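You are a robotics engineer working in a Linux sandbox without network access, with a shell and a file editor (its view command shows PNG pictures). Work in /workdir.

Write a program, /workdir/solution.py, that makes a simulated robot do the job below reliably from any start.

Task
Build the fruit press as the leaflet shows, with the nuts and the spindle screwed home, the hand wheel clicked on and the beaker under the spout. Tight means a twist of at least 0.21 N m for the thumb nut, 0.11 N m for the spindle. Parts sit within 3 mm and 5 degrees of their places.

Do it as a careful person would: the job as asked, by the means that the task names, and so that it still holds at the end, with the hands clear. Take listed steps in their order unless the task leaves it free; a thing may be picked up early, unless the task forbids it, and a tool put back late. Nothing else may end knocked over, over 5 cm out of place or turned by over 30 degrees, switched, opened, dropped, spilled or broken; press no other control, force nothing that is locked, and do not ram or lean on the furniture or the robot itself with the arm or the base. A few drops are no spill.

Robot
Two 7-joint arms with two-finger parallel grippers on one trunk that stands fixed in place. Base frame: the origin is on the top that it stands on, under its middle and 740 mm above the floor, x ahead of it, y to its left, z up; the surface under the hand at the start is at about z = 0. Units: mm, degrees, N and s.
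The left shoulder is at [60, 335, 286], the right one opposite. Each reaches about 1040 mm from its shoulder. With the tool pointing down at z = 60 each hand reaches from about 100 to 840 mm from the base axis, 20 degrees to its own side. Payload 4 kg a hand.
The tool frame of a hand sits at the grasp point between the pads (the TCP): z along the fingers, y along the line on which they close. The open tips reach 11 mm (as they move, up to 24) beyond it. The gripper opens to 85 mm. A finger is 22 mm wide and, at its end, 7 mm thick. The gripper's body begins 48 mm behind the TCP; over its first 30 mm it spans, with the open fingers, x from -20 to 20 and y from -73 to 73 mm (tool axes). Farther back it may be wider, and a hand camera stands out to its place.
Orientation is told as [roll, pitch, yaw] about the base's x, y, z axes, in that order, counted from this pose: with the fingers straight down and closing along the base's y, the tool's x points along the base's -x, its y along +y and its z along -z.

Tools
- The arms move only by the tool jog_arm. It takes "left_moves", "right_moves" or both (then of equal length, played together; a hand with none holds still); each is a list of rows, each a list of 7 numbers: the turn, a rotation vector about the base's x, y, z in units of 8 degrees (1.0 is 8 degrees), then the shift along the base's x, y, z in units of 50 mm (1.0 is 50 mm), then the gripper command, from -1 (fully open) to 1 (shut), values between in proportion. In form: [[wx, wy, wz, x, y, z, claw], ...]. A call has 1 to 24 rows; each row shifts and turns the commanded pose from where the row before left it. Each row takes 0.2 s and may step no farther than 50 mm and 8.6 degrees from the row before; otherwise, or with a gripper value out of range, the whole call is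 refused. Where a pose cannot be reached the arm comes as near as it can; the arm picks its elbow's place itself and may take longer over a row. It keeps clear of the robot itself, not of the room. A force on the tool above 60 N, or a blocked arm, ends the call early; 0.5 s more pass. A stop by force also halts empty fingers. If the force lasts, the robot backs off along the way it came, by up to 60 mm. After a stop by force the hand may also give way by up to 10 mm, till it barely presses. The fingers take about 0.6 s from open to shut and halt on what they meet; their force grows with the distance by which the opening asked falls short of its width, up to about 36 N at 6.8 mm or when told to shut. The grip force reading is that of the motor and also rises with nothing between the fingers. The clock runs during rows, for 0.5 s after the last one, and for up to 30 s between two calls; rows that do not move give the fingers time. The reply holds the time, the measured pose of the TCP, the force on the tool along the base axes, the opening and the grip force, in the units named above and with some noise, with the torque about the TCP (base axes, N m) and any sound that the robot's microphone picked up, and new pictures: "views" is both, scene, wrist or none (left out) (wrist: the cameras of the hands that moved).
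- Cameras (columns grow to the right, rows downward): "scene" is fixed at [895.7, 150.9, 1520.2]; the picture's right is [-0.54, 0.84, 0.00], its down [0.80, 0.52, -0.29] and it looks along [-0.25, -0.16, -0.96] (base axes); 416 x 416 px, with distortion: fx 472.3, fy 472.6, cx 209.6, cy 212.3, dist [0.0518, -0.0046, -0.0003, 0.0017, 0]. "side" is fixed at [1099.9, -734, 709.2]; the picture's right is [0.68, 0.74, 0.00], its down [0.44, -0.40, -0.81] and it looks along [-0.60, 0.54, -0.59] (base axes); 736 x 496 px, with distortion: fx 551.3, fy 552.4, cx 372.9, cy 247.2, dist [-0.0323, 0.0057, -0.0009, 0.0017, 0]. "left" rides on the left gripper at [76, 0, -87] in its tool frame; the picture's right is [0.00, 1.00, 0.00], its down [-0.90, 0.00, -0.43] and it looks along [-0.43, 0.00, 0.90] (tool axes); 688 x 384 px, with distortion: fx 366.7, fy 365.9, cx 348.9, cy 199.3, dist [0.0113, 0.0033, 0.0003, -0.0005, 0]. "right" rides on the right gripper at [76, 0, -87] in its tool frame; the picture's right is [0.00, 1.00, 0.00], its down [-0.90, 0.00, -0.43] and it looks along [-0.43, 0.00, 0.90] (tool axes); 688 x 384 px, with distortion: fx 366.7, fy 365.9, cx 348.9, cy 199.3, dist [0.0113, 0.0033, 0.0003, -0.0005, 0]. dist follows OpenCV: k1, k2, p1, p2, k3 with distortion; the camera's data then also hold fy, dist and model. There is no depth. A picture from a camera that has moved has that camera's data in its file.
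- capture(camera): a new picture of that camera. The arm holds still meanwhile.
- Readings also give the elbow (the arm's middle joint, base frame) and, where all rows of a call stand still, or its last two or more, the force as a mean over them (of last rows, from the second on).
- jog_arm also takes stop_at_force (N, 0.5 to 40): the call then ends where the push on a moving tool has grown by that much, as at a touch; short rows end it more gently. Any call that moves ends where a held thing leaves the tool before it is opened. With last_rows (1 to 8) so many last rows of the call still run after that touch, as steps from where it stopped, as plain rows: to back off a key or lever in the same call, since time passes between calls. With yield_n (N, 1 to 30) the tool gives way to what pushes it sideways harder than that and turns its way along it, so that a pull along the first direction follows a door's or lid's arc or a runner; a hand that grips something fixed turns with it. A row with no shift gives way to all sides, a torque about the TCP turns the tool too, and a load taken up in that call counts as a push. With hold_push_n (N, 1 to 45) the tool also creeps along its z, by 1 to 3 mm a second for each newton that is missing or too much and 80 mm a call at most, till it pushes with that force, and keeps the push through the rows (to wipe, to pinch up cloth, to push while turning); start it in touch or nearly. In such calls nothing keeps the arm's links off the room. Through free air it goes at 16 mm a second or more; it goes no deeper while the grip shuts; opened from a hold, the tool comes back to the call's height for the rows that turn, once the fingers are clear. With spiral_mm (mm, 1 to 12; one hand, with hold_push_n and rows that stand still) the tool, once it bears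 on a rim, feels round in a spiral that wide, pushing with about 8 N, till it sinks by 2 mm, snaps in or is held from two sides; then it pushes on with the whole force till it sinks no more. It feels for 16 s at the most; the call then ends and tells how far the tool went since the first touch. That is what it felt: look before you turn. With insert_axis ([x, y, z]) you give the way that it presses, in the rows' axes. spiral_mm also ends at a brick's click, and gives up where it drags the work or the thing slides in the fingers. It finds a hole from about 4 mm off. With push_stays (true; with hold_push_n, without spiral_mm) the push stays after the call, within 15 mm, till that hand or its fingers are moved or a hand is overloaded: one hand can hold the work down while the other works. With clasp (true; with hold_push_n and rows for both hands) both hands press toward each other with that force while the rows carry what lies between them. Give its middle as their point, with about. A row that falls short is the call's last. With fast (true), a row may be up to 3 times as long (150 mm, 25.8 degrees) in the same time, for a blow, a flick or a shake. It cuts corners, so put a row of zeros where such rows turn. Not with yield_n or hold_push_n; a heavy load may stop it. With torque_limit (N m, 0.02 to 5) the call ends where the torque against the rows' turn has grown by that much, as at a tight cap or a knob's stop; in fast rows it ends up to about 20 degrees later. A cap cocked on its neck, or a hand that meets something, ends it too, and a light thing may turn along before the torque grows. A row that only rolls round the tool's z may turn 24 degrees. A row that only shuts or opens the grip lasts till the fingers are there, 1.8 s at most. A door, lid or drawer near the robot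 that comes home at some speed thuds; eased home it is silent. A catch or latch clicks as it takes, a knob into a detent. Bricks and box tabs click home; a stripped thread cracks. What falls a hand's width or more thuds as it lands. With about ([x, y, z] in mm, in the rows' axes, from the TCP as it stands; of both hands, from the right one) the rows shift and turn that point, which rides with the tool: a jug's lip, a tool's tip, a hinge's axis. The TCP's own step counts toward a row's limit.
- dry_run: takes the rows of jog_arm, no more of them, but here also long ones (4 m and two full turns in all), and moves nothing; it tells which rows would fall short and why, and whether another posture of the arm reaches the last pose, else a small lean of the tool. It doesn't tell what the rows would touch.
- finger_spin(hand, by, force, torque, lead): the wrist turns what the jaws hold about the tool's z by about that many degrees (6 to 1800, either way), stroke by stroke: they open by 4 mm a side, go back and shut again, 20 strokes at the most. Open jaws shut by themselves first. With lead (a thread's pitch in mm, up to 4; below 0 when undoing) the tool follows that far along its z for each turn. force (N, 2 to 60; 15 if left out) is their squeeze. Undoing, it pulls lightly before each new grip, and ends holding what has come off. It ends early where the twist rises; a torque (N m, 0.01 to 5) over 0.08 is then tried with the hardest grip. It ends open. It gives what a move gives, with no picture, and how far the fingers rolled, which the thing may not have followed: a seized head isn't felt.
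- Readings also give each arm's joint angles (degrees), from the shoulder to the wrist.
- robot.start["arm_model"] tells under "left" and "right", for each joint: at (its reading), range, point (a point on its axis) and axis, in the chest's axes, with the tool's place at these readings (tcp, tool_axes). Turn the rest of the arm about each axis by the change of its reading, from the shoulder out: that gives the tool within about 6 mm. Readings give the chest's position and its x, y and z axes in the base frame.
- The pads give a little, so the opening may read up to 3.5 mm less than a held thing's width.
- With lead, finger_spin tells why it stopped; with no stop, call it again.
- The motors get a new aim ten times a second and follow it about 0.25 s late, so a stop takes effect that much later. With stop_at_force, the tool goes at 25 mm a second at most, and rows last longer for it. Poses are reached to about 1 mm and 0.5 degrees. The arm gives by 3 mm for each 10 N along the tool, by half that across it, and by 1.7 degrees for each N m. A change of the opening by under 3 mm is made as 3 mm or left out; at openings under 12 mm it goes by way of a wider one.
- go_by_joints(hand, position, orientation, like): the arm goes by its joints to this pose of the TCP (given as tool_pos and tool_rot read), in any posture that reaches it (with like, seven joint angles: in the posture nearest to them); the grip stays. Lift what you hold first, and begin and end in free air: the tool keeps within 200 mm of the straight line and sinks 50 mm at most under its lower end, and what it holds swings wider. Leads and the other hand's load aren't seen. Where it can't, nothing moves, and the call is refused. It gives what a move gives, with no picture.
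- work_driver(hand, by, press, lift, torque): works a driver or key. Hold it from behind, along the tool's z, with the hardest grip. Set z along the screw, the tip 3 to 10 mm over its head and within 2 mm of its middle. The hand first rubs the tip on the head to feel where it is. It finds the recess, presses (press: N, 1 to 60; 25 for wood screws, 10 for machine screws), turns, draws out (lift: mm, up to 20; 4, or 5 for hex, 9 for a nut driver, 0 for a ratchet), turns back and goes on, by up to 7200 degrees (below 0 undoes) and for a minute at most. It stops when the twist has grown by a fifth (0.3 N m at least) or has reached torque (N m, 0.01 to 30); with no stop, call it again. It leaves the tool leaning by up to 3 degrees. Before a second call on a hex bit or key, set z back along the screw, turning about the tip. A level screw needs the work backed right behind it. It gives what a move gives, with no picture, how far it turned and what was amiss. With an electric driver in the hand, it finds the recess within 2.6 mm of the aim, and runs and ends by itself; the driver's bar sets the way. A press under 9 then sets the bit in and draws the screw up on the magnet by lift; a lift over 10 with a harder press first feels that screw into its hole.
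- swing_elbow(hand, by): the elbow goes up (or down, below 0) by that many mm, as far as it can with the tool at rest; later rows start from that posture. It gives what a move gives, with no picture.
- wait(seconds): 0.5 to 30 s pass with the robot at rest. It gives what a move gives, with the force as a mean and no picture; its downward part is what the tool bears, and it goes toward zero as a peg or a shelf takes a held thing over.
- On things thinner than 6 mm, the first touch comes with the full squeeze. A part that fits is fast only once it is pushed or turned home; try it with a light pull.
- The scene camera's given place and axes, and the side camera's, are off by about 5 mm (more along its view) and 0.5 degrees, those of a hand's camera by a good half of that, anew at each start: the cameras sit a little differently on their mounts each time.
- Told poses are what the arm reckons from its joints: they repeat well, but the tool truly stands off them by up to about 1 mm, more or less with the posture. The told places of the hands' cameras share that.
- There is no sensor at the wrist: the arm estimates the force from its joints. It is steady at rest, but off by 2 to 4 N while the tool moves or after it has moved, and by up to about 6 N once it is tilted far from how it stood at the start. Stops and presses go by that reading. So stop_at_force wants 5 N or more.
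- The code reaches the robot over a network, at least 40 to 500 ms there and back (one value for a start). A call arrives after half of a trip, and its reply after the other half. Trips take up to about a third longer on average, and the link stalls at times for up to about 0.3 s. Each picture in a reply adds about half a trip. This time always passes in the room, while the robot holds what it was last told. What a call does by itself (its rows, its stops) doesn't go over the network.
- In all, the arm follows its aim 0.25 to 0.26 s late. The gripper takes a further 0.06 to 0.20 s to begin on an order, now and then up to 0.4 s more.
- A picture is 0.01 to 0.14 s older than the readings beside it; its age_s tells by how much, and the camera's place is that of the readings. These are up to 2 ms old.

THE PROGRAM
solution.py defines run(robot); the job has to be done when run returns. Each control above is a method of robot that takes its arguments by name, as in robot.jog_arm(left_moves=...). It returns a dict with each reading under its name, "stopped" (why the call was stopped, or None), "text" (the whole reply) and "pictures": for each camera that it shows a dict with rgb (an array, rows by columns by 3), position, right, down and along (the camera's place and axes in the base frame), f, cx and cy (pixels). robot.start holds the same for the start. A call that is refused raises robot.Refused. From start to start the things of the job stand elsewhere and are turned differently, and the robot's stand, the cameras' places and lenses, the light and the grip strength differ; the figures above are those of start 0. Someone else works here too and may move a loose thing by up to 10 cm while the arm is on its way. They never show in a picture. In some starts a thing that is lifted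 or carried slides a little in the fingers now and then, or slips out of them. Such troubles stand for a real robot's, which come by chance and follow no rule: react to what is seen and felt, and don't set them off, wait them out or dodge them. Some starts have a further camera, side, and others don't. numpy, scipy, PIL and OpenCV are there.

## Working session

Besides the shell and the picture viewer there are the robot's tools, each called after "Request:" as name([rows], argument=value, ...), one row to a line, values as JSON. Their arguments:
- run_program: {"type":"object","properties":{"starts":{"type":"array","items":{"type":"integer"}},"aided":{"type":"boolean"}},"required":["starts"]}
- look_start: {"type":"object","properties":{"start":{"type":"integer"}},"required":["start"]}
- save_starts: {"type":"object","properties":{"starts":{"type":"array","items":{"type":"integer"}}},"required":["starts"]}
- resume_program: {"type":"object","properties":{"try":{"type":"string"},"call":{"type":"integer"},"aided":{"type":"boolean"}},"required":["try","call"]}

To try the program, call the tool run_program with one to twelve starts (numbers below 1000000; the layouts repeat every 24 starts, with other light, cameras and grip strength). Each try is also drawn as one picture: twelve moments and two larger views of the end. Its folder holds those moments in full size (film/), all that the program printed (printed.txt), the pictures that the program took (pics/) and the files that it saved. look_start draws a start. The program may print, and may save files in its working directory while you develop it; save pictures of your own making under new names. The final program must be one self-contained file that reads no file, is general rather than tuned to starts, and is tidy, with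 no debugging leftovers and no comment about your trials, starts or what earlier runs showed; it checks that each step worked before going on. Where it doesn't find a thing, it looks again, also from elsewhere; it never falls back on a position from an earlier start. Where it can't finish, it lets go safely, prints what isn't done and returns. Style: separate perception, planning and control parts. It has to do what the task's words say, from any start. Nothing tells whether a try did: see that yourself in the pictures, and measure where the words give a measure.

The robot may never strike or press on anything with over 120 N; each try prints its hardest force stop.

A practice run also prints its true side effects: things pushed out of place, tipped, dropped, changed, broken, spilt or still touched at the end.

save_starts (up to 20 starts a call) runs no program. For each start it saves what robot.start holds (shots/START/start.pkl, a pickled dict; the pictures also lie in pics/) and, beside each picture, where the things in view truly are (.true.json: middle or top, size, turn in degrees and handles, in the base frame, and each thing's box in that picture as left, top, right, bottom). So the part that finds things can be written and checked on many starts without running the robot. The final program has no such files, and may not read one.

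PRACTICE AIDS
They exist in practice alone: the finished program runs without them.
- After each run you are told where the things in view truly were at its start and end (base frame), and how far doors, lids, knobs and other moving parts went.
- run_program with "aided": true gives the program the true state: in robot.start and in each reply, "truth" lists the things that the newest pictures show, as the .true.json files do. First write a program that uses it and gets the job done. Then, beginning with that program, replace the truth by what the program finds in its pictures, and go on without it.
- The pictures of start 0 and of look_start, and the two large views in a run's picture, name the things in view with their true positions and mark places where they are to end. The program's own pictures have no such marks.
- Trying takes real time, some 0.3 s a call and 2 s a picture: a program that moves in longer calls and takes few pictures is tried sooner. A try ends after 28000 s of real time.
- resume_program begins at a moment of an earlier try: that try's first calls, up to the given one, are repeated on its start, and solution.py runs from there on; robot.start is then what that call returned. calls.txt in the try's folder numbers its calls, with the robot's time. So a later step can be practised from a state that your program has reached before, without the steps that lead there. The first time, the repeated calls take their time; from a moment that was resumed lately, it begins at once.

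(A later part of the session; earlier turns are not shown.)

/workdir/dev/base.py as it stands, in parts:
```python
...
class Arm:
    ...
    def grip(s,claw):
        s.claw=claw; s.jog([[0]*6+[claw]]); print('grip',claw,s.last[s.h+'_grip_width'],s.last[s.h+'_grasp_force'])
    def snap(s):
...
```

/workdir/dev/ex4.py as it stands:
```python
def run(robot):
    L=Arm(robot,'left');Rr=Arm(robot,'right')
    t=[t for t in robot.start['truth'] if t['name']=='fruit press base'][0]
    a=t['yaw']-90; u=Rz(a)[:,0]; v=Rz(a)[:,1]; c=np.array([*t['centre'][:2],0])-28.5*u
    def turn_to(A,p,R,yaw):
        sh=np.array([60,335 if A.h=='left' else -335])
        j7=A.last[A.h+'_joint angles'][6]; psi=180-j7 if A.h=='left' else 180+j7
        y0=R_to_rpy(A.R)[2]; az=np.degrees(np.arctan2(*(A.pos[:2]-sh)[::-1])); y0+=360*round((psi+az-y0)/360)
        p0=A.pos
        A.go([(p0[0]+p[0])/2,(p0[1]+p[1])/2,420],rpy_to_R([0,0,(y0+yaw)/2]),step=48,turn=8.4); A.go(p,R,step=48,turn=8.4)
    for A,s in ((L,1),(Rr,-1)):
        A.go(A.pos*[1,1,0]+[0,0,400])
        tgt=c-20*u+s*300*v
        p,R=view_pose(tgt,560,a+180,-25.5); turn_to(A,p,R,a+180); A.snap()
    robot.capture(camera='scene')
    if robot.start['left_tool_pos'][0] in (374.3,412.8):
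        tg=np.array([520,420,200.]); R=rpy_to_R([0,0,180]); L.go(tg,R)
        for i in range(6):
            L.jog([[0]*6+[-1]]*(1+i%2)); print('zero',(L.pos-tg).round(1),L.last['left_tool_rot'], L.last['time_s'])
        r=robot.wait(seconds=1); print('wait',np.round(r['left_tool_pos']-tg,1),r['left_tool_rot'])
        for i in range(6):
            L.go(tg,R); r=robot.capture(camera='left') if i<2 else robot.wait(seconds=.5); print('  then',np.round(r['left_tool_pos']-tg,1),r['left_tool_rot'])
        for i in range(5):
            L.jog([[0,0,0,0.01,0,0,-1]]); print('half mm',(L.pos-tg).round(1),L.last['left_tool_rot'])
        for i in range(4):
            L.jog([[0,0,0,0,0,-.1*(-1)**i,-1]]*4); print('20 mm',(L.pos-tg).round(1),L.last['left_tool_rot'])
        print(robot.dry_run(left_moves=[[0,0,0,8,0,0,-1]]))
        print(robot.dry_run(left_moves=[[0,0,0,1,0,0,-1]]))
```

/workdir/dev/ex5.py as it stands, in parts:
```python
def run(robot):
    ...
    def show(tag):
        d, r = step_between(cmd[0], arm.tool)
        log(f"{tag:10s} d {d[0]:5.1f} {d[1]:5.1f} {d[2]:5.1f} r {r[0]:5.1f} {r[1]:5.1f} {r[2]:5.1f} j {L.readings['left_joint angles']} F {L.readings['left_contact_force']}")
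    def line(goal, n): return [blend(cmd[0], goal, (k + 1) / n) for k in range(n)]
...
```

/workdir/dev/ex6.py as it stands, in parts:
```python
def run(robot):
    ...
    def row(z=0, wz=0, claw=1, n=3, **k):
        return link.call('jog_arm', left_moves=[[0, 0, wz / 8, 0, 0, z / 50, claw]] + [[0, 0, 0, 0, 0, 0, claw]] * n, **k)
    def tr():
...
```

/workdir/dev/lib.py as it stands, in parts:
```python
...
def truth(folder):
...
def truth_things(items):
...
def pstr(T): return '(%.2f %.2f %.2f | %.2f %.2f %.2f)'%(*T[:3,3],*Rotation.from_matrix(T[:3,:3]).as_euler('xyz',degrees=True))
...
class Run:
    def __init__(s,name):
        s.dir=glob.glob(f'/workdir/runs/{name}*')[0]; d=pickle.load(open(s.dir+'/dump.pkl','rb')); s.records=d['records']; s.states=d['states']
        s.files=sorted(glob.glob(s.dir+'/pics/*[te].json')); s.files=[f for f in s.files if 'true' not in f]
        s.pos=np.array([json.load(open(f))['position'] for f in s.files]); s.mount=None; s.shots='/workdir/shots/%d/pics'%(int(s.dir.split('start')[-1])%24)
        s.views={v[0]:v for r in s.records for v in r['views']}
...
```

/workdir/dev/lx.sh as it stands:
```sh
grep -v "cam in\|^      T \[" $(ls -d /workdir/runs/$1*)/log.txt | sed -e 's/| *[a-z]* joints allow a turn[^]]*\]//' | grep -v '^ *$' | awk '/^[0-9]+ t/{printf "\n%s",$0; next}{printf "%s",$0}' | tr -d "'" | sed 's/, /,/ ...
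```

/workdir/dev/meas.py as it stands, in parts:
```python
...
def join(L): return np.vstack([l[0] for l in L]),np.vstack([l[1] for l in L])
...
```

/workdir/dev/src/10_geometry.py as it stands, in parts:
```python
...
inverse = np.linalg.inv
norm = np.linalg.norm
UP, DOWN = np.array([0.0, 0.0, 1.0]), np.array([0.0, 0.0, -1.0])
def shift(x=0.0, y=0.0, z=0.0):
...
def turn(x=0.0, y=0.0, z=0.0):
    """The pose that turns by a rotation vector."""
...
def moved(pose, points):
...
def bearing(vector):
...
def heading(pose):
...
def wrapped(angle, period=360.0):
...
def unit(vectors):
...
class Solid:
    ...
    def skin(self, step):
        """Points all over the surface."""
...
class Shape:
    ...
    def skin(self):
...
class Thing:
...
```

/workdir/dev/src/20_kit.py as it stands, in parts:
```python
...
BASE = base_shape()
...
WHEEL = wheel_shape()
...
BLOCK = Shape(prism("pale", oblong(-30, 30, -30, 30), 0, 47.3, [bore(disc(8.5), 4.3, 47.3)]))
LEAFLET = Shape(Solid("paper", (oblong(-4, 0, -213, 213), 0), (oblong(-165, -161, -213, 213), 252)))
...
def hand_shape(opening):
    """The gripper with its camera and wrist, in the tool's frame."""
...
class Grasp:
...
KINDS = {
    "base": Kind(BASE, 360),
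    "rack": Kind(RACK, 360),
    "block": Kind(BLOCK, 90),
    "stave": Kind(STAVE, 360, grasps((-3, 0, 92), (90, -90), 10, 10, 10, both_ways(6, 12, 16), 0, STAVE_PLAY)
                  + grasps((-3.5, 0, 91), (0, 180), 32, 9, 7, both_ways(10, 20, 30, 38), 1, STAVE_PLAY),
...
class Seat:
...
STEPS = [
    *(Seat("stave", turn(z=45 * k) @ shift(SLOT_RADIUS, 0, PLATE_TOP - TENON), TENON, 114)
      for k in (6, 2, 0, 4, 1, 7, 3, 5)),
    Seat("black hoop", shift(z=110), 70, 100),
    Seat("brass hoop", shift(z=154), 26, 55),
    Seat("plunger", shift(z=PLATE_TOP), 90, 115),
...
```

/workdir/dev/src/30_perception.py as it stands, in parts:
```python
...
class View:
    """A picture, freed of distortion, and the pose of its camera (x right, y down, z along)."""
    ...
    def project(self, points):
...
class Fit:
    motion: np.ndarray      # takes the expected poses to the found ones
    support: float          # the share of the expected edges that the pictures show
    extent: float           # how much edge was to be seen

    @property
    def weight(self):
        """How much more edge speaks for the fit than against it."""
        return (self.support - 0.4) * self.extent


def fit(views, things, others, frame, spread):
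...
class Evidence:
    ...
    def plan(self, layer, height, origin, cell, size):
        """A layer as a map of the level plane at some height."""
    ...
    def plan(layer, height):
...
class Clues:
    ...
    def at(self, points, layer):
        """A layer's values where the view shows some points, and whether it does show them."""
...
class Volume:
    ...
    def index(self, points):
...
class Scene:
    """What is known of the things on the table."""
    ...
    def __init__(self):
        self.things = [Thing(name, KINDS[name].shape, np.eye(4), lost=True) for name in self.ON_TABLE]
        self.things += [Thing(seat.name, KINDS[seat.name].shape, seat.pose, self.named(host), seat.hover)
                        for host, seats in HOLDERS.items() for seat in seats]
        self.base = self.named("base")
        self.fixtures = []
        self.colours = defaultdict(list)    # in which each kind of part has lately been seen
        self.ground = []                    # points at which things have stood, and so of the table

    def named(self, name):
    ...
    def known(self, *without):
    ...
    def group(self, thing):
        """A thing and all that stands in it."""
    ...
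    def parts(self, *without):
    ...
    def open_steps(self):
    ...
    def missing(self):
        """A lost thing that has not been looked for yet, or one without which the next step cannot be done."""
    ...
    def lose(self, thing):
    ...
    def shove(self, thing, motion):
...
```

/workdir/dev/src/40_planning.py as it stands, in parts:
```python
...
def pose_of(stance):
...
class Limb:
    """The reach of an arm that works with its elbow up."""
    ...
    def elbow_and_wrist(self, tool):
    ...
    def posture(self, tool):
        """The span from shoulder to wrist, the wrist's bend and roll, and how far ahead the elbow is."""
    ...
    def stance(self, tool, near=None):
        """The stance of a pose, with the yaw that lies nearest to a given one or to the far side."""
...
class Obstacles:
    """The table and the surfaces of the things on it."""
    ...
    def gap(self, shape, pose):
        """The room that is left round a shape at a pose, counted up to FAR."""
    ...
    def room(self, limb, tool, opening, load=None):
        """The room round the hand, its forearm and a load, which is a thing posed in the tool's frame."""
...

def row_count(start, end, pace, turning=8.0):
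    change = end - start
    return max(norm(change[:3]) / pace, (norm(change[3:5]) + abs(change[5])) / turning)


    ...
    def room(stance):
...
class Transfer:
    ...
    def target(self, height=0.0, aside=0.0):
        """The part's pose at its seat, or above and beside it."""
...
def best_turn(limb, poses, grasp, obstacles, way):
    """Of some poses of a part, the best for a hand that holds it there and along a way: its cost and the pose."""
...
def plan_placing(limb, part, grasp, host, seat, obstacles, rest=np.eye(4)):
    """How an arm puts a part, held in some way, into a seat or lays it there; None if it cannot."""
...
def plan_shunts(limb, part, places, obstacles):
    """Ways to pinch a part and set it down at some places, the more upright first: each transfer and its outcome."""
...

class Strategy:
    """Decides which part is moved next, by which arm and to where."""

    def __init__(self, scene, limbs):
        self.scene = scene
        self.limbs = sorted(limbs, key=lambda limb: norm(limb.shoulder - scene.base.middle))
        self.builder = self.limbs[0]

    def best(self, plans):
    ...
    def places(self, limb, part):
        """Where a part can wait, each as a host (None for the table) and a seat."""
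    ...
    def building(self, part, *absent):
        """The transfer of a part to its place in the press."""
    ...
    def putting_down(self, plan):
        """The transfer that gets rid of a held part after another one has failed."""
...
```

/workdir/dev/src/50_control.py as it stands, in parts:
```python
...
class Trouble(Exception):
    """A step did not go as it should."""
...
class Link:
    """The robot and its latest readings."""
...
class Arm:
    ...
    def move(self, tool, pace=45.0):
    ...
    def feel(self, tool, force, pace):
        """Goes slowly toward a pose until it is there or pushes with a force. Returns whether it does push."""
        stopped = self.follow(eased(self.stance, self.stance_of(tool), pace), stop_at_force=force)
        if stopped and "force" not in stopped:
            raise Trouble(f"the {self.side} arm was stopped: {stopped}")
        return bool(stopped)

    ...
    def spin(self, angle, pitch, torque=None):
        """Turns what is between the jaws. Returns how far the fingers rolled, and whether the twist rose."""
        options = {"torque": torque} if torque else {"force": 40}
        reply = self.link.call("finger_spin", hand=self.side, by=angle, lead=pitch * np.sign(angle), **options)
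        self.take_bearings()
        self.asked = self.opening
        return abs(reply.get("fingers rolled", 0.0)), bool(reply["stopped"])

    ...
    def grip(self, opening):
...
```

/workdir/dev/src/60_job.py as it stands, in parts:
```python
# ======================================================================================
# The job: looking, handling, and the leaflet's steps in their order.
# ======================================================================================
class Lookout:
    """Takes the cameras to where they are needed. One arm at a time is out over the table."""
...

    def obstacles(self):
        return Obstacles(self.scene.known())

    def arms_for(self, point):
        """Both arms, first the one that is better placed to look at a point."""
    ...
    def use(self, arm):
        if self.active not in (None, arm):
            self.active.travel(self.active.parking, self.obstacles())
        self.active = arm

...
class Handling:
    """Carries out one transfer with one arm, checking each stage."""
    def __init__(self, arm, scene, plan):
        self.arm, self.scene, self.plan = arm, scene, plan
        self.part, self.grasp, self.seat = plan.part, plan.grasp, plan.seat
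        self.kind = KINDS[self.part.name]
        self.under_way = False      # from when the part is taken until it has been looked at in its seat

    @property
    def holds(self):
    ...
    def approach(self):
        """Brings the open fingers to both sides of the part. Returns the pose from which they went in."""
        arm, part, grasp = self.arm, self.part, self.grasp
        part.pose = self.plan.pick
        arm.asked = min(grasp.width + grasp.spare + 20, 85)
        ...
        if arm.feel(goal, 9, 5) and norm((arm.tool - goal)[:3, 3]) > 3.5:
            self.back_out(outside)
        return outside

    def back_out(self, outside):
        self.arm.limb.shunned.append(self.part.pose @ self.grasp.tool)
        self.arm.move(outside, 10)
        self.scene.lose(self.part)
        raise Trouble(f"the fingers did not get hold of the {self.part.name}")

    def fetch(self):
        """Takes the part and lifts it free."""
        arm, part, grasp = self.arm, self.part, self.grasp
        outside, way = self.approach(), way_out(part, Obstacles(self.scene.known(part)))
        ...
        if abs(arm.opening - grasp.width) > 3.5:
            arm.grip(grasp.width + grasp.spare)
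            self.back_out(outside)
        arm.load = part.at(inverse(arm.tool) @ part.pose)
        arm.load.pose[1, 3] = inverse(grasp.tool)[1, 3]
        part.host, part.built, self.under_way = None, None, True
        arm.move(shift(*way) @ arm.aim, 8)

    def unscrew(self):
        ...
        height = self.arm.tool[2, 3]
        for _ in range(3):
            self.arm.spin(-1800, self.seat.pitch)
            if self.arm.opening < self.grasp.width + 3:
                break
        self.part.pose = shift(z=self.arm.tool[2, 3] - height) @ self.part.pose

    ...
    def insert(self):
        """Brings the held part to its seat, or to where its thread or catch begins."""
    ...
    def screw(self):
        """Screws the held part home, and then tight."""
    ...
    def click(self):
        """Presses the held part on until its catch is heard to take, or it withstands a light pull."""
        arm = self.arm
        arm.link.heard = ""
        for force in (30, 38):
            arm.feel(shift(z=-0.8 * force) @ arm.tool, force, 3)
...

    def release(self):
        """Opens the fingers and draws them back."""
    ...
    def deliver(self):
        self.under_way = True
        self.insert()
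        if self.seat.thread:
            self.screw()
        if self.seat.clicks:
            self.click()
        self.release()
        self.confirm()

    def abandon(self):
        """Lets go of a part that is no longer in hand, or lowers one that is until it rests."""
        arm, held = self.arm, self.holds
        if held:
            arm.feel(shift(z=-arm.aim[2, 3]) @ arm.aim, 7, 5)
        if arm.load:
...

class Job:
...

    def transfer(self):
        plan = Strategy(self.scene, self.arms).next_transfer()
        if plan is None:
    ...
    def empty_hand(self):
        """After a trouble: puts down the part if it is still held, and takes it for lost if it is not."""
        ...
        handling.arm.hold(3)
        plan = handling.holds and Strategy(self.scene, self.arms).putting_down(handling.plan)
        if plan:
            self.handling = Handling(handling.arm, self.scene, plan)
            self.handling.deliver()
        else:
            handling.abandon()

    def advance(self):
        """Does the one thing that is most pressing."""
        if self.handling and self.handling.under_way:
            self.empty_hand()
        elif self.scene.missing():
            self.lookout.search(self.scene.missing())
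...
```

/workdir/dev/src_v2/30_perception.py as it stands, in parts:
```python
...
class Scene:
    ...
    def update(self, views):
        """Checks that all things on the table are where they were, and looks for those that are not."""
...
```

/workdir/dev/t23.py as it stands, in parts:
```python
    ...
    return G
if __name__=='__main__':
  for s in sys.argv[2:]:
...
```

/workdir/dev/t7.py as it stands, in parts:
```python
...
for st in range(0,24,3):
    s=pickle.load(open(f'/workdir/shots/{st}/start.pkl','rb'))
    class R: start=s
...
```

```bash
cd /workdir/dev; cat > ed.py <<'EOF'
def sub(path, old, new, count=1):
    path = {'G':'10_geometry','K':'20_kit','P':'30_perception','L':'40_planning','C':'50_control','J':'60_job'}.get(path, path)
    path = f'/workdir/dev/src/{path}.py' if path[0].isdigit() else path
    s = open(path).read()
    assert s.count(old) >= 1, (path, old)
    open(path, 'w').write(s.replace(old, new, count))
EOF
python3 - <<'EOF'
from ed import sub
sub('L', '''def row_count(''', '''def obstacles_in(scene, *without):
    """All known things but some. The press counts even while it is lost, where it was last seen."""
    return Obstacles(scene.known(*without) + scene.group(scene.base) * bool(scene.base.lost and scene.ground))


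def row_count(''')
import re
for f in ('40_planning', '60_job'):
    p = f'/workdir/dev/src/{f}.py'; s = open(p).read()
    head, tail = (s.split('class Strategy') if f[0] == '4' else ('', s))
    tail = re.sub(r'Obstacles\(((?:self\.)?scene)\.known\(([^()]*)\)\)', lambda m: f'obstacles_in({m[1]}' + (f', {m[2]}' if m[2] else '') + ')', tail)
    open(p, 'w').write(head + ('class Strategy' if f[0] == '4' else '') + tail)
sub('J', '''    def obstacles(self):
        return obstacles_in(self.scene)

''', '')
sub('J', 'self.obstacles()', 'obstacles_in(self.scene)', 99)
sub('J', '''        self.under_way = False      # from when the part is taken until it has been looked at in its seat
''', '''        self.under_way = False      # from when the part is taken until it has been looked at in its seat
        self.placed = False
''')
sub('J', '''    def back_out(self, outside):
        self.arm.limb.shunned.append(self.part.pose @ self.grasp.tool)
        self.arm.move(outside, 10)
        self.scene.lose(self.part)
        raise Trouble(f"the fingers did not get hold of the {self.part.name}")
''', '''    def back_out(self, outside):
        arm = self.arm
        arm.limb.shunned.append(self.part.pose @ self.grasp.tool)
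        arm.load, self.under_way = None, False
        self.scene.lose(self.part)
        arm.grip(self.grasp.width + self.grasp.spare)
        arm.move(outside, 10)
        raise Trouble(f"the {self.part.name} did not come along with the fingers")
''')
sub('J', '''            arm.grip(grasp.width + grasp.spare)
            self.back_out(outside)
''', '''            self.back_out(outside)
''')
sub('J', '''        arm.move(shift(*way) @ arm.aim, 8)
''', '''        if arm.feel(shift(*way) @ arm.aim, 20, 5):
            self.back_out(outside)
''')
sub('J', 'self.arm.spin(-1800, self.seat.pitch)', 'self.arm.spin(-1800, self.seat.pitch, 1.5 * self.seat.torque)')
sub('J', '''        self.under_way = True
        self.insert()
        if self.seat.thread:
            self.screw()
        if self.seat.clicks:
            self.click()
        self.release()
''', '''        """Puts the held part into its seat, unless it is there already, and lets go of it."""
        self.under_way = True
        if not self.placed:
            self.insert()
            if self.seat.thread:
                self.screw()
            if self.seat.clicks:
                self.click()
            self.placed = True
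        self.release()
''')
sub('J', '''        arm, held = self.arm, self.holds
        if held:
''', '''        arm = self.arm
        if self.holds:
''')
sub('J', '''        plan = handling.holds and Strategy(self.scene, self.arms).putting_down(handling.plan)
        if plan:
            self.handling = Handling(handling.arm, self.scene, plan)
            self.handling.deliver()
''', '''        plan = handling.holds and Strategy(self.scene, self.arms).putting_down(handling.plan)
        if plan:
            self.handling = Handling(handling.arm, self.scene, plan)
        if plan or handling.placed:
            self.handling.deliver()
''')
sub('J', '''        for _ in range(3):
            try:
                if self.handling and self.handling.under_way:
                    self.handling.abandon()
''', '''        for attempt in range(5):
            try:
                if self.busy and attempt < 2:
                    self.empty_hand()
                if self.busy:
                    self.handling.abandon()
''')
sub('J', '''        if self.handling and self.handling.under_way:
            self.empty_hand()
''', '''        if self.busy:
            self.empty_hand()
''')
sub('J', '''    def transfer(self):
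''', '''    @property
    def busy(self):
        return bool(self.handling) and self.handling.under_way

    def transfer(self):
''')
EOF
grep -n "obstacles_in" src/*.py | wc -l
cat > hooks.py <<'EOF'
# ---- development hooks
import pickle, base64, traceback, time as _time
np.set_printoptions(suppress=True, precision=1, linewidth=200)
RESUME = None
STOP_AFTER = 99
_log = open('log.txt', 'w'); _n = [0]; _records = []; _print = print; _truth = {}; _last = {}; _hunts = []; _said = [0]
def log(*a):
    _print(*a, file=_log); _log.flush()
def print(*a):
    log('##', *a)
    if str(a[0]).startswith(('Trying', 'Not', 'The', 'Giving')):
        _said[0] += 1
        if _said[0] < 12 or not str(a[0]).startswith('Trying'): _print(_n[0], str(a[0])[:130])
def _note_truth(r):
    T = r.get('truth') or []
    _truth[_n[0]] = T
    for t in T:
        key = (t['name'], tuple(t['centre']), t.get('yaw'), t.get('tilt'))
        if not any(k[0] == key[0] and np.abs(np.subtract(k[1], key[1])).max() <= 1 and abs((k[3] or 0) - (key[3] or 0)) <= 1 and abs(k[2] - key[2]) <= 2 for k in _last):
            if _n[0]: log('   TRUE', t['name'], t['centre'], 'yaw', t.get('yaw'), 'tilt', t.get('tilt'))
            _last[key] = 1
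_call = Link.call
def _hook_call(self, control, **kw):
    r = _call(self, control, **kw); _n[0] += 1
    side = kw.get('hand') or ('left' if 'left_moves' in kw else 'right' if 'right_moves' in kw else None)
    opt = {k: v for k, v in kw.items() if not k.endswith('moves') and k != 'hand'}
    if side:
        rows = kw.get(side + '_moves', [])
        extra = [l for l in r['text'].splitlines() if not l.startswith(('left_', 'right_', 'time_s', 'chest', 'truth', 'stopped')) and 'joints allow' not in l]
        stop = (r['stopped'] or '').split(';')[0].replace('the force on the tool changed by as much as was asked', 'force').replace('stopped in row ', 'STOP').replace(f' ({side} hand)', '')
        log(f"{_n[0]} t{r['time_s']:.0f} {side[0]} {control[:3]}{len(rows)} {opt or ''} p{r[side+'_tool_pos']} r{r[side+'_tool_rot']} F{r[side+'_contact_force']} w{r[side+'_grip_width']}", stop, ' | '.join(extra)[:300], 'J', *np.round(r[side+'_joint angles']).astype(int))
    else: log(_n[0], control, opt)
    if r.get('pictures'): _note_truth(r)
    return r
Link.call = _hook_call
_vinit = View.__init__
def _hook_view(self, picture, *a, **k):
    _vinit(self, picture, *a, **k); self.number = _n[0]
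View.__init__ = _hook_view
_names = {id(v): k for k, v in list(globals().items()) if isinstance(v, Shape)}
def _pack(t): return (t.name, _names.get(id(t.shape)), t.pose.copy())
def _packv(views): return [(v.number, v.told, v.pose, None if v.hand is None else (v.hand.pose, 2 * v.hand.shape.solids[-3].rings[0, 0, 1])) for v in views]
_fit = fit; _quiet = [0]
def fit(views, things, others, frame, spread, *a, **k):
    r = _fit(views, things, others, frame, spread, *a, **k)
    if _quiet[0]: return r
    d = inverse(frame) @ r.motion @ frame
    rv = Rotation.from_matrix(d[:3, :3]).as_rotvec(degrees=True)
    P = r.motion @ things[0].pose
    log(f"   fit#{len(_records)} v{views[0].number} {things[0].name}x{len(things)} sup {r.support:.2f} ext {r.extent:.0f} d{d[:3,3]} {rv} -> {P[:3,3]} {heading(P):.1f} mid{moved(P, things[0].shape.middle)}")
    _records.append(dict(views=_packv(views), things=[_pack(t) for t in things], others=[_pack(t) for t in others], frame=frame, spread=spread, motion=r.motion.copy(), support=r.support))
    return r
_hunt = hunt
def hunt(views, part, colours, known, place, guesses):
    _quiet[0] = 1; r = _hunt(views, part, colours, known, place, guesses); _quiet[0] = 0
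    _hunts.append(dict(views=_packv(views), part=_pack(part), colours=colours.astype(np.float16), known=[_pack(t) for t in known], place=np.array(place), guesses=guesses, result=r))
    log(f'   hunt#{len(_hunts) - 1}'); return r
_cal = calibrate
def calibrate(*a):
    r = _cal(*a)
    if r: log('   MOUNT', np.round(r[0][:3, 3], 2).tolist(), np.round(Rotation.from_matrix(r[0][:3, :3]).as_rotvec(degrees=True), 2).tolist(), np.round(r[1][:2, 3], 2).tolist())
    return r
_lose = Scene.lose
def _hook_lose(self, t): log('   LOSE', t.name, t.middle); _lose(self, t)
Scene.lose = _hook_lose
def _state(job):
    S = job.scene; T = S.things; ix = {t: i for i, t in enumerate(T)}; h = job.handling if job.busy else None; A = job.lookout.arms
    return dict(things=[(t.name, t.pose.copy(), ix.get(t.host), t.lift, t.lost, t.sought, t.built and STEPS.index(t.built)) for t in T],
                fixtures=[t.pose for t in S.fixtures], ground=np.array(S.ground, np.float16),
                colours={k: [c[::max(1, len(c) // 150)].astype(np.uint8) for c in v] for k, v in S.colours.items()},
                active=A.index(job.lookout.active) if job.lookout.active else None,
                arms=[(a.mount, a.asked, a.yaw, a.aim.copy(), None if a.load is None else a.load.pose.copy(), list(a.limb.shunned)) for a in A],
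                handling=h and (A.index(h.arm), ix[h.part], dict(vars(h.grasp)), ix.get(h.plan.host), dict(vars(h.seat)), h.plan.pick, h.placed))
def _restore(job, s):
    S = job.scene; T = S.things; A = job.lookout.arms
    for t, (n, p, h, l, lost, sought, b) in zip(T, s['things']):
        t.pose, t.host, t.lift, t.lost, t.sought, t.built = p, None if h is None else T[h], l, lost, sought, None if b is None else STEPS[b]
    S.fixtures = [Thing('leaflet', LEAFLET, p) for p in s['fixtures']]; S.ground = list(s['ground'].astype(float))
    S.colours.update({k: [c.astype(np.float32) for c in v] for k, v in s['colours'].items()})
    job.lookout.active = None if s['active'] is None else A[s['active']]
    if s['handling']:
        a, p, g, h, seat, pick, placed = s['handling']
        job.handling = Handling(A[a], S, Transfer(0, A[a].limb, T[p], Grasp(**g), None if h is None else T[h], Seat(**seat), pick))
        job.handling.under_way, job.handling.placed = True, placed
    for a, (m, k, y, aim, load, sh) in zip(A, s['arms']):
        a.mount, a.asked, a.yaw, a.aim, a.limb.shunned = m, k, y, aim, sh
        if load is not None: a.load = job.handling.part.at(load)
_states = {}; _job = []
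def _save(): pickle.dump(dict(records=_records, states=_states, truth=_truth, hunts=_hunts), open('dump.pkl', 'wb'))
_advance = Job.advance
def _hook_advance(self):
    _states.setdefault(_n[0], _state(self)); _save()
    done = len(STEPS) - len(self.scene.open_steps()); m = self.scene.missing()
    log(f'==== step {done} {self.scene.open_steps()[0].name}', 'EMPTY' if self.busy else f'SEARCH {m.name} {m.sought}' if m else 'TRANSFER', f'at call {_n[0]} cpu {_time.process_time():.0f}')
    if done >= STOP_AFTER: raise SystemExit
    return _advance(self)
Job.advance = _hook_advance
def run(robot):
    job = Job(robot); t = _time.time(); _note_truth(robot.start); _job.append(job)
    log('wall', _time.strftime('%H:%M:%S'), 'cameras', list(robot.start.get('pictures', {})))
    if RESUME:
        _n[0] = RESUME[0]; _restore(job, pickle.loads(base64.b64decode(RESUME[1]))); Lookout.begin = lambda self: None
    try: job.run()
    except SystemExit: pass
    except Exception: log(traceback.format_exc()); _print(traceback.format_exc()[-400:])
    _print('built', len(STEPS) - len(job.scene.open_steps()), 'calls', _n[0], 'real', round(_time.time() - t), 'cpu', round(_time.process_time()))
    log('wall', _time.strftime('%H:%M:%S'))
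    _states.setdefault(_n[0], _state(job)); _save()
EOF
cat > fake.py <<'EOF'
"""kinematic stand-in for the robot: checks the planning with true poses, no pictures"""
from lib import *
import lib
class Fake:
    class Refused(Exception): pass
    def __init__(s,st):
        s.start=pickle.load(open(f'/workdir/shots/{st}/start.pkl','rb')); s.r=dict(s.start); s.t=0; s.calls=0; s.job=None; s.worst=[0,0,0]; s.r['text']='heard: snap'; s.low=999
    def jog_arm(s,left_moves=None,right_moves=None,**k):
        side='left' if left_moves else 'right'; rows=left_moves or right_moves; arm=s.job.lookout.arms[side=='right']; T=arm.tool; roll=-arm.sign*s.r[side+'_joint angles'][6]
        assert 1<=len(rows)<=24; stop=None; c=s.job.handling and s.job.handling.plan
        for r in rows:
            r=np.array(r); assert norm(r[:3])*8<=8.6 and norm(r[3:6])<=1
            p=T[:3,3]+r[3:6]*50; T=turn(*r[:3]*8)@T; T[:3,3]=p
            if 'stop_at_force' in k and arm.load and r[5]<0:
                d=(T@arm.load.pose)[2,3]-c.target(c.seat.thread)[2,3]
                if d<0: T[2,3]-=d; stop='force'; break
            sp,b,*_=arm.limb.posture(T); roll=roll+wrapped(arm.limb.stance(T)[5]-bearing(moved(T,[0,0,-309.5])-arm.limb.shoulder)-roll)
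            if s.calls>8: s.worst=np.maximum(s.worst,[sp,b,abs(roll)])
        s.r[side+'_tool_pos']=list(T[:3,3]); s.r[side+'_tool_rot']=list(Rotation.from_matrix((T@turn(y=180))[:3,:3]).as_euler('xyz',degrees=True))
        s.r[side+'_joint angles']=[0]*6+[-arm.sign*roll]; s.r[side+'_grip_width']=max((1-rows[-1][6])*42.5,c.grasp.width if arm.asked<1 else 0)
        s.t+=.2*len(rows)+.8; s.calls+=1; s.r['stopped']=stop; return s.r
    def finger_spin(s,by,**k): return {**s.r,'fingers rolled':by,'stopped':'twist' if by>500 else None}
    def capture(s,**k): return dict(s.r,pictures=s.start['pictures'])
    def go_by_joints(s,hand,position,orientation,like):
        s.r[hand+'_tool_pos']=position; s.r[hand+'_tool_rot']=orientation; s.r[hand+'_joint angles']=[0]*6+[20]; s.out.append('UNWIND'); return s.r
def setup(st):
    R=Fake(st); job=R.job=Job(R); T=truth_things(truth(f'/workdir/shots/{st}/pics')); R.out=out=[]
    B=[t for t in T if t.name=='base'][0].pose
    for n,sh,guess in(('wheel',WHEEL,(100,350)),('block',BLOCK,(-20,355))):
        for k in range(40):
            P=B@shift(guess[0]-8*k,guess[1]+3*k)
            if Obstacles(T).gap(sh,P)>20: break
        T.append(Thing(n,sh,P))
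    S=job.scene
    for t in S.things:
        if not t.host:
            m=next(x for x in T if x.name==t.name); T.remove(m); S.shove(t,m.pose); t.lost=False; S.ground+=list(moved(t.pose,t.shape.corners)[:,:2])
    Arm.look=lambda a:type('V',(),dict(hand=Thing('h',None,a.tool),doubt=0))
    lib.fit=lambda *a:Fit(np.eye(4),1,100); Scene.find=lambda *a:None; Scene.find_leaflet=lambda *a:None; Scene.track=lambda *a:True; Scene.refine=lambda *a:True
    Scene.check=Scene.check_staves=lambda *a:[]
    def fake_hunt(self,views,part,place):
        out.append('hunt%d'%len(views)); part.lost=False; h=job.handling
        if h and h.part is part and h.placed and not h.plan.host:
            k=KINDS[part.name]; tilt=part.tilt
            for a,b in k.topples:
                if abs(abs(a)-tilt)<2:
                    ax=unit(np.cross(UP,part.pose[:3,2])); m=shift(*part.middle); part.pose=m@turn(*ax*(abs(b)-tilt))@inverse(m)@part.pose; part.pose=shift(z=-part.skin[:,2].min())@part.pose
    Scene.hunt=fake_hunt
    for n in KINDS:
        if KINDS[n].grasps: S.colours[n]=[1]
    lib.calibrate=lambda v,t,o:(out.append('cal%d:%s'%(len(v),t.name[:5])),(np.eye(4),t.pose))[1]
    def pr(*a):
        if a[0]=='PLAN':
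            e=a[4]==32 and a[1]!='beam'
            out.append('%s%s%s%d'%(a[1][:2],a[2][0].upper(),'e' if e else '',round((a[5]-e)*15)) if a[6]=='base' else '[%s%s>%s w%g c%.1f]'%(a[1],a[2][0].upper(),a[6],a[4],a[3]))
        elif a[0].startswith(('Try','Not','Giv')): out.append(a[0])
    lib.print=pr
    return R,job
def trial(st):
    R,job=setup(st); t=time.time(); job.run()
    print(st,' '.join(R.out).replace(' .','.'),'| calls',R.calls,'t',round(R.t),np.round(R.worst),'cpu',round(time.time()-t),flush=True)
if __name__=='__main__':
    for st in sys.argv[1:]: trial(int(st))
EOF
export OMP_NUM_THREADS=1; (python3 fake.py 0 1 2 3 > /tmp/f1.txt 2>&1 & python3 fake.py 4 5 6 7 > /tmp/f2.txt 2>&1; wait); cat /tmp/f1.txt /tmp/f2.txt
```

```text
14
0 cal5:base stRe10 stRe0 stR0 stR0 stR0 stR0 stR6 stR6 cal5:base blL6 brR6 plR0 beR0 nuR0 nuR0 spR0 whR0 beR17 | calls 241 t 610 [733. 107. 130.] cpu 23
1 UNWIND cal5:base stLe30 stLe20 stL16 stL16 stL12 stL12 stL6 stL0 blL6 brL6 plL0 beL0 nuL0 nuL0 spL0 whL0 beL17 | calls 233 t 582 [743. 108. 129.] cpu 20
2 cal5:base stLe30 stLe20 stLe20 stLe20 stL16 stL12 [staveL>rack w32 c0.9] stL6 [staveL>rack w32 c0.9] stL6 blL6 brL6 plL0 beL8 nuL0 nuL0 spL0 whL0 beL17 | calls 255 t 642 [747. 109. 149.] cpu 27
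3 cal5:black stLe30 stLe20 stLe20 stL16 stL12 stL12 stL0 [staveL>rack w32 c0.6] stL0 blL6 brL6 plL0 beL16 nuL0 nuL0 spL0 whL0 beL17 | calls 248 t 616 [747. 105. 133.] cpu 27
4 cal5:base stLe38 stLe30 stLe20 stL16 stL12 stL12 stL6 stL0 blL6 brL6 plL0 beL8 nuL0 nuL0 spL0 whL0 beL17 | calls 235 t 597 [743. 102. 129.] cpu 22
5 UNWIND cal5:base stLe20 stLe10 stLe10 stL12 stL6 stL6 stL0 stL0 blL6 brL6 plL0 beL8 nuL0 nuL0 spL0 whL0 beL17 | calls 233 t 576 [747. 108. 128.] cpu 19
6 UNWIND cal5:base stLe20 stLe20 stLe10 stL16 stL12 stL12 stL0 stL0 blL6 brL6 plL0 beL8 nuL0 nuL0 spL0 whL0 beL17 | calls 234 t 586 [739. 107. 129.] cpu 21
7 cal5:base stLe30 stLe20 stL16 stL16 stL6 stL12 stL0 stL0 blL6 brL6 plL0 beL0 nuL0 nuL0 spL0 whL0 beL17 | calls 235 t 587 [747. 110. 128.] cpu 19
```

```bash
cd /workdir/dev; export OMP_NUM_THREADS=1; cat > t28.py <<'EOF'
from lib import *
for st in range(24):
    S=pickle.load(open(f'/workdir/shots/{st}/start.pkl','rb')); T=truth_things(truth(f'/workdir/shots/{st}/pics')); B=[t for t in T if t.name=='base'][0]
    v=View(S['pictures']['scene']); px=v.project(moved(B.pose,BASE.corners)); gaps=[]
    for sg in (1,-1):
        limb=Limb(np.add(S['chest position'],[60,335*sg,0])); tool=pose_of(np.r_[limb.shoulder[:2]+[400,120*sg],380,0,0,0]); e,w=limb.elbow_and_wrist(tool)
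        pts=np.vstack([moved(tool,hand_shape(85).corners),np.linspace(e,w,10),np.linspace(e,limb.shoulder,10)])
        gaps.append(cKDTree(px).query(v.project(pts))[0].min())
    print(st,B.pose[:2,3].round(),round(heading(B.pose)),np.round(gaps),np.round(S['left_joint angles']),np.round(S['right_joint angles']),'side' in S['pictures'])
EOF
python3 t28.py; (python3 fake.py 8 9 10 11 12 13 14 15 > /tmp/f1.txt 2>&1 & python3 fake.py 16 17 18 19 20 21 22 23 > /tmp/f2.txt 2>&1; wait); cat /tmp/f1.txt /tmp/f2.txt
```

```text
0 [381. -99.] 43 [132.  91.] [  2.  24. -39.  88.  15.  74. 138.] [-31.  31. -68.  86.  29.  82. 142.] True
1 [524. 241.] 4 [ 37. 282.] [  -6.    9.   20.   83.   -3.   88. -154.] [-28.  26. -40.  92.  18.  69. 164.] True
2 [493. 243.] 13 [ 28. 222.] [   5.    8.   36.   87.   -5.   86. -149.] [ 47.  22.  -0.  81.   0.  77. 133.] True
3 [558. 242.] 1 [ 29. 199.] [  -4.    6.   26.   90.   -2.   85. -151.] [  11.   28.   50.   77.  -21.   84. -142.] True
4 [538. 271.] -1 [ 20. 202.] [  17.   15.   46.   96.  -11.   74. -149.] [ 51.  27.   0.  80.  -0.  72. 130.] True
5 [478. 258.] 0 [ 31. 192.] [  -3.    8.   26.   87.   -3.   86. -151.] [101. -33.  78.  94.  32.  94. 157.] True
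6 [533. 264.] -2 [ 43. 216.] [  -2.    3.   25.   90.   -1.   87. -153.] [-34.  29. -51.  91.  24.  71. 159.] True
7 [479. 254.] -7 [ 22. 224.] [  -0.    9.   27.   83.   -4.   89. -153.] [  16.   29.   53.   80.  -23.   82. -143.] True
8 [535. 274.] 1 [ 18. 235.] [  -2.   12.   35.   85.   -7.   85. -142.] [ 47.  25.  -2.  84.   1.  71. 131.] True
9 [532. 250.] 10 [ 21. 205.] [  11.   14.   41.   85.   -9.   84. -150.] [ 52.  25.   4.  66.  -2.  90. 131.] True
10 [506. 254.] -11 [ 28. 155.] [  -1.   22.   36.   78.  -12.   85. -144.] [  20.    5.   40.   94.   -4.   82. -159.] True
11 [519. 243.] 2 [ 40. 250.] [   4.   10.   29.   83.   -5.   88. -154.] [ 50.  26.   0.  77.   0.  78. 130.] True
12 [517. 257.] 1 [ 27. 185.] [  35.   10.   68.   88.  -10.   89. -146.] [  18.    5.   40.   92.   -3.   84. -158.] True
13 [504. 248.] 3 [ 43. 250.] [  14.   16.   51.   96.  -13.   74. -140.] [ 49.  25.   0.  80.  -0.  75. 131.] True
14 [468. 246.] 6 [ 19. 168.] [  11.    9.   42.   86.   -6.   87. -149.] [ 52.  25.   4.  67.  -2.  89. 131.] True
15 [536. 253.] 0 [ 46. 183.] [  -8.    7.   25.   96.   -3.   78. -146.] [  15.   31.   53.   85.  -25.   76. -140.] True
16 [533. 253.] 10 [ 28. 196.] [  18.   13.   38.   86.   -8.   83. -160.] [  36.    8.   63.   98.   -8.   79. -151.] True
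17 [527. 251.] -6 [ 46. 256.] [  35.   10.   62.  101.   -9.   75. -152.] [ 48.  23.  -1.  70.   0.  87. 131.] True
18 [493. 264.] 1 [ 17. 124.] [ -18.    5.   20.   87.   -2.   88. -142.] [103. -36.  74.  91.  35.  99. 153.] True
19 [533. 254.] -7 [ 29. 159.] [ -10.   11.   25.   85.   -4.   86. -146.] [  18.    5.   41.   91.   -3.   85. -157.] True
20 [528. 230.] 0 [ 51. 231.] [   6.   13.   44.   84.   -9.   86. -142.] [  19.    5.   40.   93.   -3.   84. -158.] True
21 [504. 252.] 10 [ 32. 195.] [   3.    4.   26.   99.   -2.   78. -156.] [-34.  30. -51.  91.  24.  71. 158.] True
22 [536. 252.] 5 [ 48. 226.] [  33.   12.   57.   90.  -10.   84. -156.] [ 54.  25.   6.  70.  -2.  86. 132.] True
23 [547. 265.] -3 [ 45. 224.] [  38.   14.   70.   86.  -13.   89. -148.] [  13.   29.   52.   81.  -23.   81. -140.] True
8 cal5:base stLe38 stLe30 stLe20 stL16 stL12 stL12 stL12 stL0 blL6 brL6 plL0 beL0 nuL0 nuL0 spL0 whL0 beL17 | calls 234 t 589 [742. 105. 129.] cpu 22
9 cal5:base stLe30 stLe30 stLe20 stLe20 stL16 stL12 stL6 [staveL>rack w32 c0.7] stL6 blL6 brL6 plL10 beL8 nuL0 nuL0 spL0 whL0 beL21 | calls 248 t 624 [738. 108. 148.] cpu 25
10 cal5:base stLe30 stLe20 stL16 stL16 stL6 stL12 stL6 stL0 blL6 brL6 plL0 beL8 nuL0 nuL0 spL0 whL0 beL17 | calls 233 t 581 [748. 106. 128.] cpu 20
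11 cal5:base stLe38 stLe30 stLe30 stL16 stL12 stL12 stL6 stL0 blL6 brL6 plL0 beL8 nuL0 nuL0 spL0 whL0 beL17 | calls 235 t 592 [740. 105. 131.] cpu 21
12 cal5:base stLe30 stLe20 stLe20 stL16 stL16 stL12 stL6 stL0 blL6 brL6 plL10 beL8 nuL0 nuL0 spL0 whL0 beL17 | calls 235 t 589 [746. 110. 129.] cpu 19
13 cal5:base stLe38 stLe30 stLe20 stL16 stL12 stL12 stL6 stL0 blL6 brL6 plL0 beL8 nuL0 nuL0 spL0 whL0 beL17 | calls 235 t 596 [741. 104. 130.] cpu 22
14 cal5:base stLe30 stLe30 stLe20 stLe20 stL16 stL16 stL6 stL6 blL6 brL6 plL0 beL0 nuL0 nuL0 spL0 whL0 beL17 | calls 235 t 594 [743. 109. 146.] cpu 23
15 cal5:base stLe30 stLe20 stL16 stL16 stL6 stL12 stL6 stL0 blL6 brL6 plL0 beL0 nuL0 nuL0 spL0 whL0 beL17 | calls 235 t 588 [742. 109. 129.] cpu 23
16 cal5:base stLe20 stLe20 stLe20 stL16 stL6 stL6 stL0 [staveL>rack w32 c0.6] stL0 blL6 brL6 plL10 beL8 nuL0 nuL0 spL0 whL0 beL21 | calls 246 t 615 [742. 108. 129.] cpu 28
17 cal5:base stLe38 stLe30 stL16 stL16 stL6 stL12 stL0 Trying again, as no arm can take the stave to its place. hunt4 Trying again, as no arm can take the stave to its place. hunt4 Trying again, as no arm can take the stave to its place. hunt4 Trying again, as no arm can take the stave to its place. hunt4 Trying again, as no arm can take the stave to its place. hunt4 Trying again, as no arm can take the stave to its place. hunt4 Trying again, as no arm can take the stave to its place. hunt4 Trying again, as no arm can take the stave to its place. hunt4 Giving up, as the stave could not be put in its place. Not fitted: stave, black hoop, brass hoop, plunger, beam, nut, nut, spindle, wheel, beaker. | calls 246 t 793 [738. 106. 135.] cpu 63
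18 UNWIND cal5:base stLe20 stLe10 stLe10 stL16 stL6 stL0 stL0 [staveL>rack w32 c0.6] stL0 blL6 brL6 plL10 beL8 nuL0 nuL0 spL0 whL0 beL17 | calls 244 t 603 [733. 106. 128.] cpu 24
19 cal5:base stLe38 stLe30 stLe30 stLe20 stL16 stL12 stL12 stL6 blL6 brL6 plL0 beL8 nuL0 nuL0 spL0 whL0 beL17 | calls 235 t 591 [739. 108. 137.] cpu 25
20 cal5:base stLe30 stLe20 stLe20 stLe20 stL16 stL12 stL6 stL0 blL6 brL6 plL10 beL24 nuL0 nuL0 spL0 whL0 beL17 | calls 233 t 580 [741. 108. 151.] cpu 22
21 UNWIND cal5:base stLe30 stLe20 stLe20 stLe20 stL12 stL12 stL6 stL0 blL6 brL6 plL0 beL0 nuL0 nuL0 spL0 whL0 beL17 | calls 235 t 591 [742. 108. 147.] cpu 24
22 cal5:base stLe30 stLe20 stLe20 stLe20 stL12 stL12 stL6 [staveL>rack w32 c0.6] stL6 blL6 brL6 plL0 beL16 nuL0 nuL0 spL0 whL0 beL17 | calls 245 t 613 [741. 109. 148.] cpu 30
23 cal5:base stLe20 stLe20 stLe20 stL16 stL6 stL6 stL0 [staveL>rack w32 c0.6] stL0 blL6 brL6 plL0 beL0 nuL0 nuL0 spL0 whL0 beL17 | calls 244 t 609 [746. 108. 129.] cpu 29
```

```bash
cd /workdir/dev; export OMP_NUM_THREADS=1; python3 - <<'EOF'
from ed import sub
sub('C', '[400, 120 * self.sign], 380', '[330, 250 * self.sign], 380')
EOF
sed -i 's/\[400,120\*sg\]/[330,250*sg]/' t28.py; python3 t28.py | cut -c1-32 | tr '\n' ';'
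cat > t29.py <<'EOF'
from fake import *
import lib
R,job=setup(int(sys.argv[1])); S=job.scene
class Stop(Exception): pass
tr=Job.transfer
def t(self):
    if len(S.open_steps())==17-int(sys.argv[2]): raise Stop
    tr(self)
Job.transfer=t
try: job.run()
except Stop: pass
print(R.out)
st=Strategy(S,job.arms); limb=st.builder; print('shoulder',limb.shoulder,'base',pstr(S.base.pose),'rack',pstr(S.named('rack').pose))
for part in [p for p in S.parts() if p.name=='stave' and not p.built]:
    print('stave',pstr(part.pose)); ob=obstacles_in(S,part); seat=S.open_steps()[0]
    for g in KINDS['stave'].grasps:
        c,pick=best_turn(limb,[part.pose],g,ob,32*UP); pl=plan_placing(limb,part,g,S.base,seat,ob)
        print(g.width,round(g.cost,2),'pick',round(c,2),np.round(limb.posture(part.pose@g.tool)),round(ob.room(limb,part.pose@g.tool,g.width+g.spare),1),'place',pl and round(pl.cost,2),np.round(limb.posture(S.base.pose@seat.pose@g.tool)),round(ob.room(limb,S.base.pose@seat.pose@g.tool,g.width+g.spare),1))
    for plan,after in plan_shunts(limb,part,st.places(limb,part),ob): print('shunt',round(plan.cost,2),pstr(after.pose),bool(st.building(after,part)))
EOF
python3 t29.py 17 7
```

```text
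0 [381. -99.] 43 [153. 122.] [  ;1 [524. 241.] 4 [113. 298.] [  -;2 [493. 243.] 13 [ 90. 222.] [  ;3 [558. 242.] 1 [100. 210.] [  -;4 [538. 271.] -1 [ 85. 202.] [  ;5 [478. 258.] 0 [ 85. 192.] [  -;6 [533. 264.] -2 [102. 216.] [  ;7 [479. 254.] -7 [ 85. 224.] [  ;8 [535. 274.] 1 [ 92. 249.] [  -;9 [532. 250.] 10 [ 92. 207.] [  ;10 [506. 254.] -11 [ 82. 155.] [;11 [519. 243.] 2 [108. 254.] [  ;12 [517. 257.] 1 [ 80. 185.] [  ;13 [504. 248.] 3 [109. 250.] [  ;14 [468. 246.] 6 [ 89. 168.] [  ;15 [536. 253.] 0 [ 84. 230.] [  ;16 [533. 253.] 10 [ 85. 200.] [ ;17 [527. 251.] -6 [111. 256.] [ ;18 [493. 264.] 1 [ 47. 124.] [ -;19 [533. 254.] -7 [ 81. 159.] [ ;20 [528. 230.] 0 [108. 279.] [  ;21 [504. 252.] 10 [ 84. 214.] [ ;22 [536. 252.] 5 [103. 226.] [  ;23 [547. 265.] -3 [101. 236.] [ ;['cal5:base', 'stLe38', 'stLe30', 'stL16', 'stL16', 'stL6', 'stL12', 'stL0']
shoulder [ 60.  334.9 286.1] base (526.66 250.98 0.00 | 0.00 0.00 -6.00) rack (694.62 -70.12 0.00 | 0.00 0.00 16.00)
stave (743.04 -137.39 6.00 | 0.00 0.00 16.00)
10 0.0 pick inf [840.  99. 141. 415.] 25.0 place 0.06 [490.  56.  36. 183.] 9.4
10 0.4 pick inf [814.  95. 140. 415.] 25.0 place 0.05 [514.  64.  34. 204.] 7.9
10 0.8 pick inf [788.  90. 138. 415.] 25.0 place 1.96 [538.  71.  32. 227.] 3.2
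10 1.07 pick inf [771.  87. 137. 416.] 25.0 place None [554.  75.  30. 243.] -0.7
10 0.4 pick inf [865. 104. 142. 416.] 25.0 place 0.08 [465.  50.  42. 163.] 7.9
10 0.8 pick inf [891. 108. 144. 417.] 25.0 place 0.4 [439.  43.  50. 147.] 6.9
10 1.07 pick inf [908. 111. 144. 417.] 25.0 place 1.37 [423.  39.  56. 138.] 6.1
10 0.0 pick inf [840.  99.  39. 415.] 25.0 place 1.44 [490.  56. 144. 183.] 9.4
10 0.4 pick inf [865. 104.  38. 416.] 25.0 place 1.25 [465.  50. 141. 163.] 7.9
10 0.8 pick inf [891. 108.  38. 417.] 25.0 place 1.34 [439.  43. 138. 147.] 6.9
10 1.07 pick inf [908. 111.  38. 417.] 25.0 place 2.13 [423.  39. 136. 138.] 6.1
10 0.4 pick inf [814.  95.  41. 415.] 25.0 place 1.75 [514.  64. 148. 204.] 7.9
10 0.8 pick inf [788.  90.  42. 415.] 25.0 place 3.26 [538.  71. 151. 227.] 4.4
10 1.07 pick inf [771.  87.  43. 416.] 25.0 place None [554.  75. 153. 243.] 3.3
32 1.0 pick inf [839.  99.  51. 416.] 25.0 place None [489.  56. 126. 184.] -4.9
32 1.67 pick inf [874. 105.  50. 416.] 25.0 place None [459.  49. 120. 163.] -4.8
32 2.33 pick inf [909. 111.  49. 418.] 25.0 place None [431.  44. 113. 154.] -4.6
32 3.0 pick inf [943. 117.  50. 419.] 25.0 place None [406.  44. 106. 158.] -3.7
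32 3.53 pick inf [968. 121.  51. 420.] 25.0 place None [389.  46. 100. 173.] -3.7
32 1.67 pick inf [804.  93.  54. 416.] 25.0 place None [519.  65. 135. 212.] -4.9
32 2.33 pick inf [772.  88.  57. 416.] 25.0 place None [549.  75. 142. 246.] -5.0
32 3.0 pick inf [742.  82.  61. 418.] 25.0 place None [578.  85. 145. 281.] -5.1
32 3.53 pick inf [722.  68.  73. 408.] 25.0 place None [600.  93. 147. 309.] -5.1
32 1.0 pick inf [839.  99. 129. 416.] 25.0 place None [489.  56.  54. 184.] -4.9
32 1.67 pick inf [804.  93. 127. 416.] 25.0 place None [519.  65.  48. 212.] -4.9
32 2.33 pick inf [772.  88. 124. 416.] 25.0 place None [549.  75.  44. 246.] -5.0
32 3.0 pick inf [742.  82. 119. 418.] 25.0 place None [578.  85.  40. 281.] -5.1
32 3.53 pick inf [722.  68. 117. 408.] 25.0 place None [600.  93.  38. 309.] -5.1
32 1.67 pick inf [874. 105. 132. 416.] 25.0 place None [459.  49.  67. 163.] -4.8
32 2.33 pick inf [909. 111. 135. 418.] 25.0 place None [431.  44.  86. 154.] -4.6
32 3.0 pick inf [943. 117. 137. 419.] 25.0 place None [406.  44. 107. 158.] -3.7
32 3.53 pick inf [968. 121. 138. 420.] 25.0 place None [389.  46. 124. 173.] -3.7
shunt 2.77 (743.04 -137.39 6.00 | 0.00 0.00 16.00) False
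shunt 2.8 (689.21 -152.82 6.00 | 0.00 0.00 16.00) False
shunt 2.89 (743.04 -137.39 6.00 | 0.00 0.00 16.00) False
shunt 2.92 (689.21 -152.82 6.00 | 0.00 0.00 16.00) False
shunt 2.97 (743.04 -137.39 6.00 | 0.00 0.00 16.00) False
shunt 3.01 (689.21 -152.82 6.00 | 0.00 0.00 16.00) False
shunt 3.07 (743.04 -137.39 6.00 | 0.00 0.00 16.00) False
shunt 3.11 (689.21 -152.82 6.00 | 0.00 0.00 16.00) False
shunt 3.23 (743.04 -137.39 6.00 | 0.00 0.00 16.00) False
shunt 3.26 (689.21 -152.82 6.00 | 0.00 0.00 16.00) False
shunt 3.41 (743.04 -137.39 6.00 | 0.00 0.00 16.00) False
shunt 3.45 (689.21 -152.82 6.00 | 0.00 0.00 16.00) False
shunt 3.72 (743.04 -137.39 6.00 | 0.00 0.00 16.00) False
shunt 3.76 (689.21 -152.82 6.00 | 0.00 0.00 16.00) False
shunt 3.62 (700.04 12.57 6.00 | 0.00 0.00 16.00) True
shunt 3.67 (714.37 -37.41 6.00 | 0.00 0.00 16.00) False
shunt 3.81 (743.04 -137.39 6.00 | 0.00 0.00 16.00) False
shunt 3.84 (689.21 -152.82 6.00 | 0.00 0.00 16.00) False
shunt 3.75 (700.04 12.57 6.00 | 0.00 0.00 16.00) True
shunt 3.8 (714.37 -37.41 6.00 | 0.00 0.00 16.00) False
shunt 2.79 (689.21 -152.82 6.00 | 0.00 0.00 16.00) False
shunt 2.82 (728.71 -87.40 6.00 | 0.00 0.00 16.00) False
shunt 3.84 (700.04 12.57 6.00 | 0.00 0.00 16.00) True
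shunt 3.89 (714.37 -37.41 6.00 | 0.00 0.00 16.00) False
```

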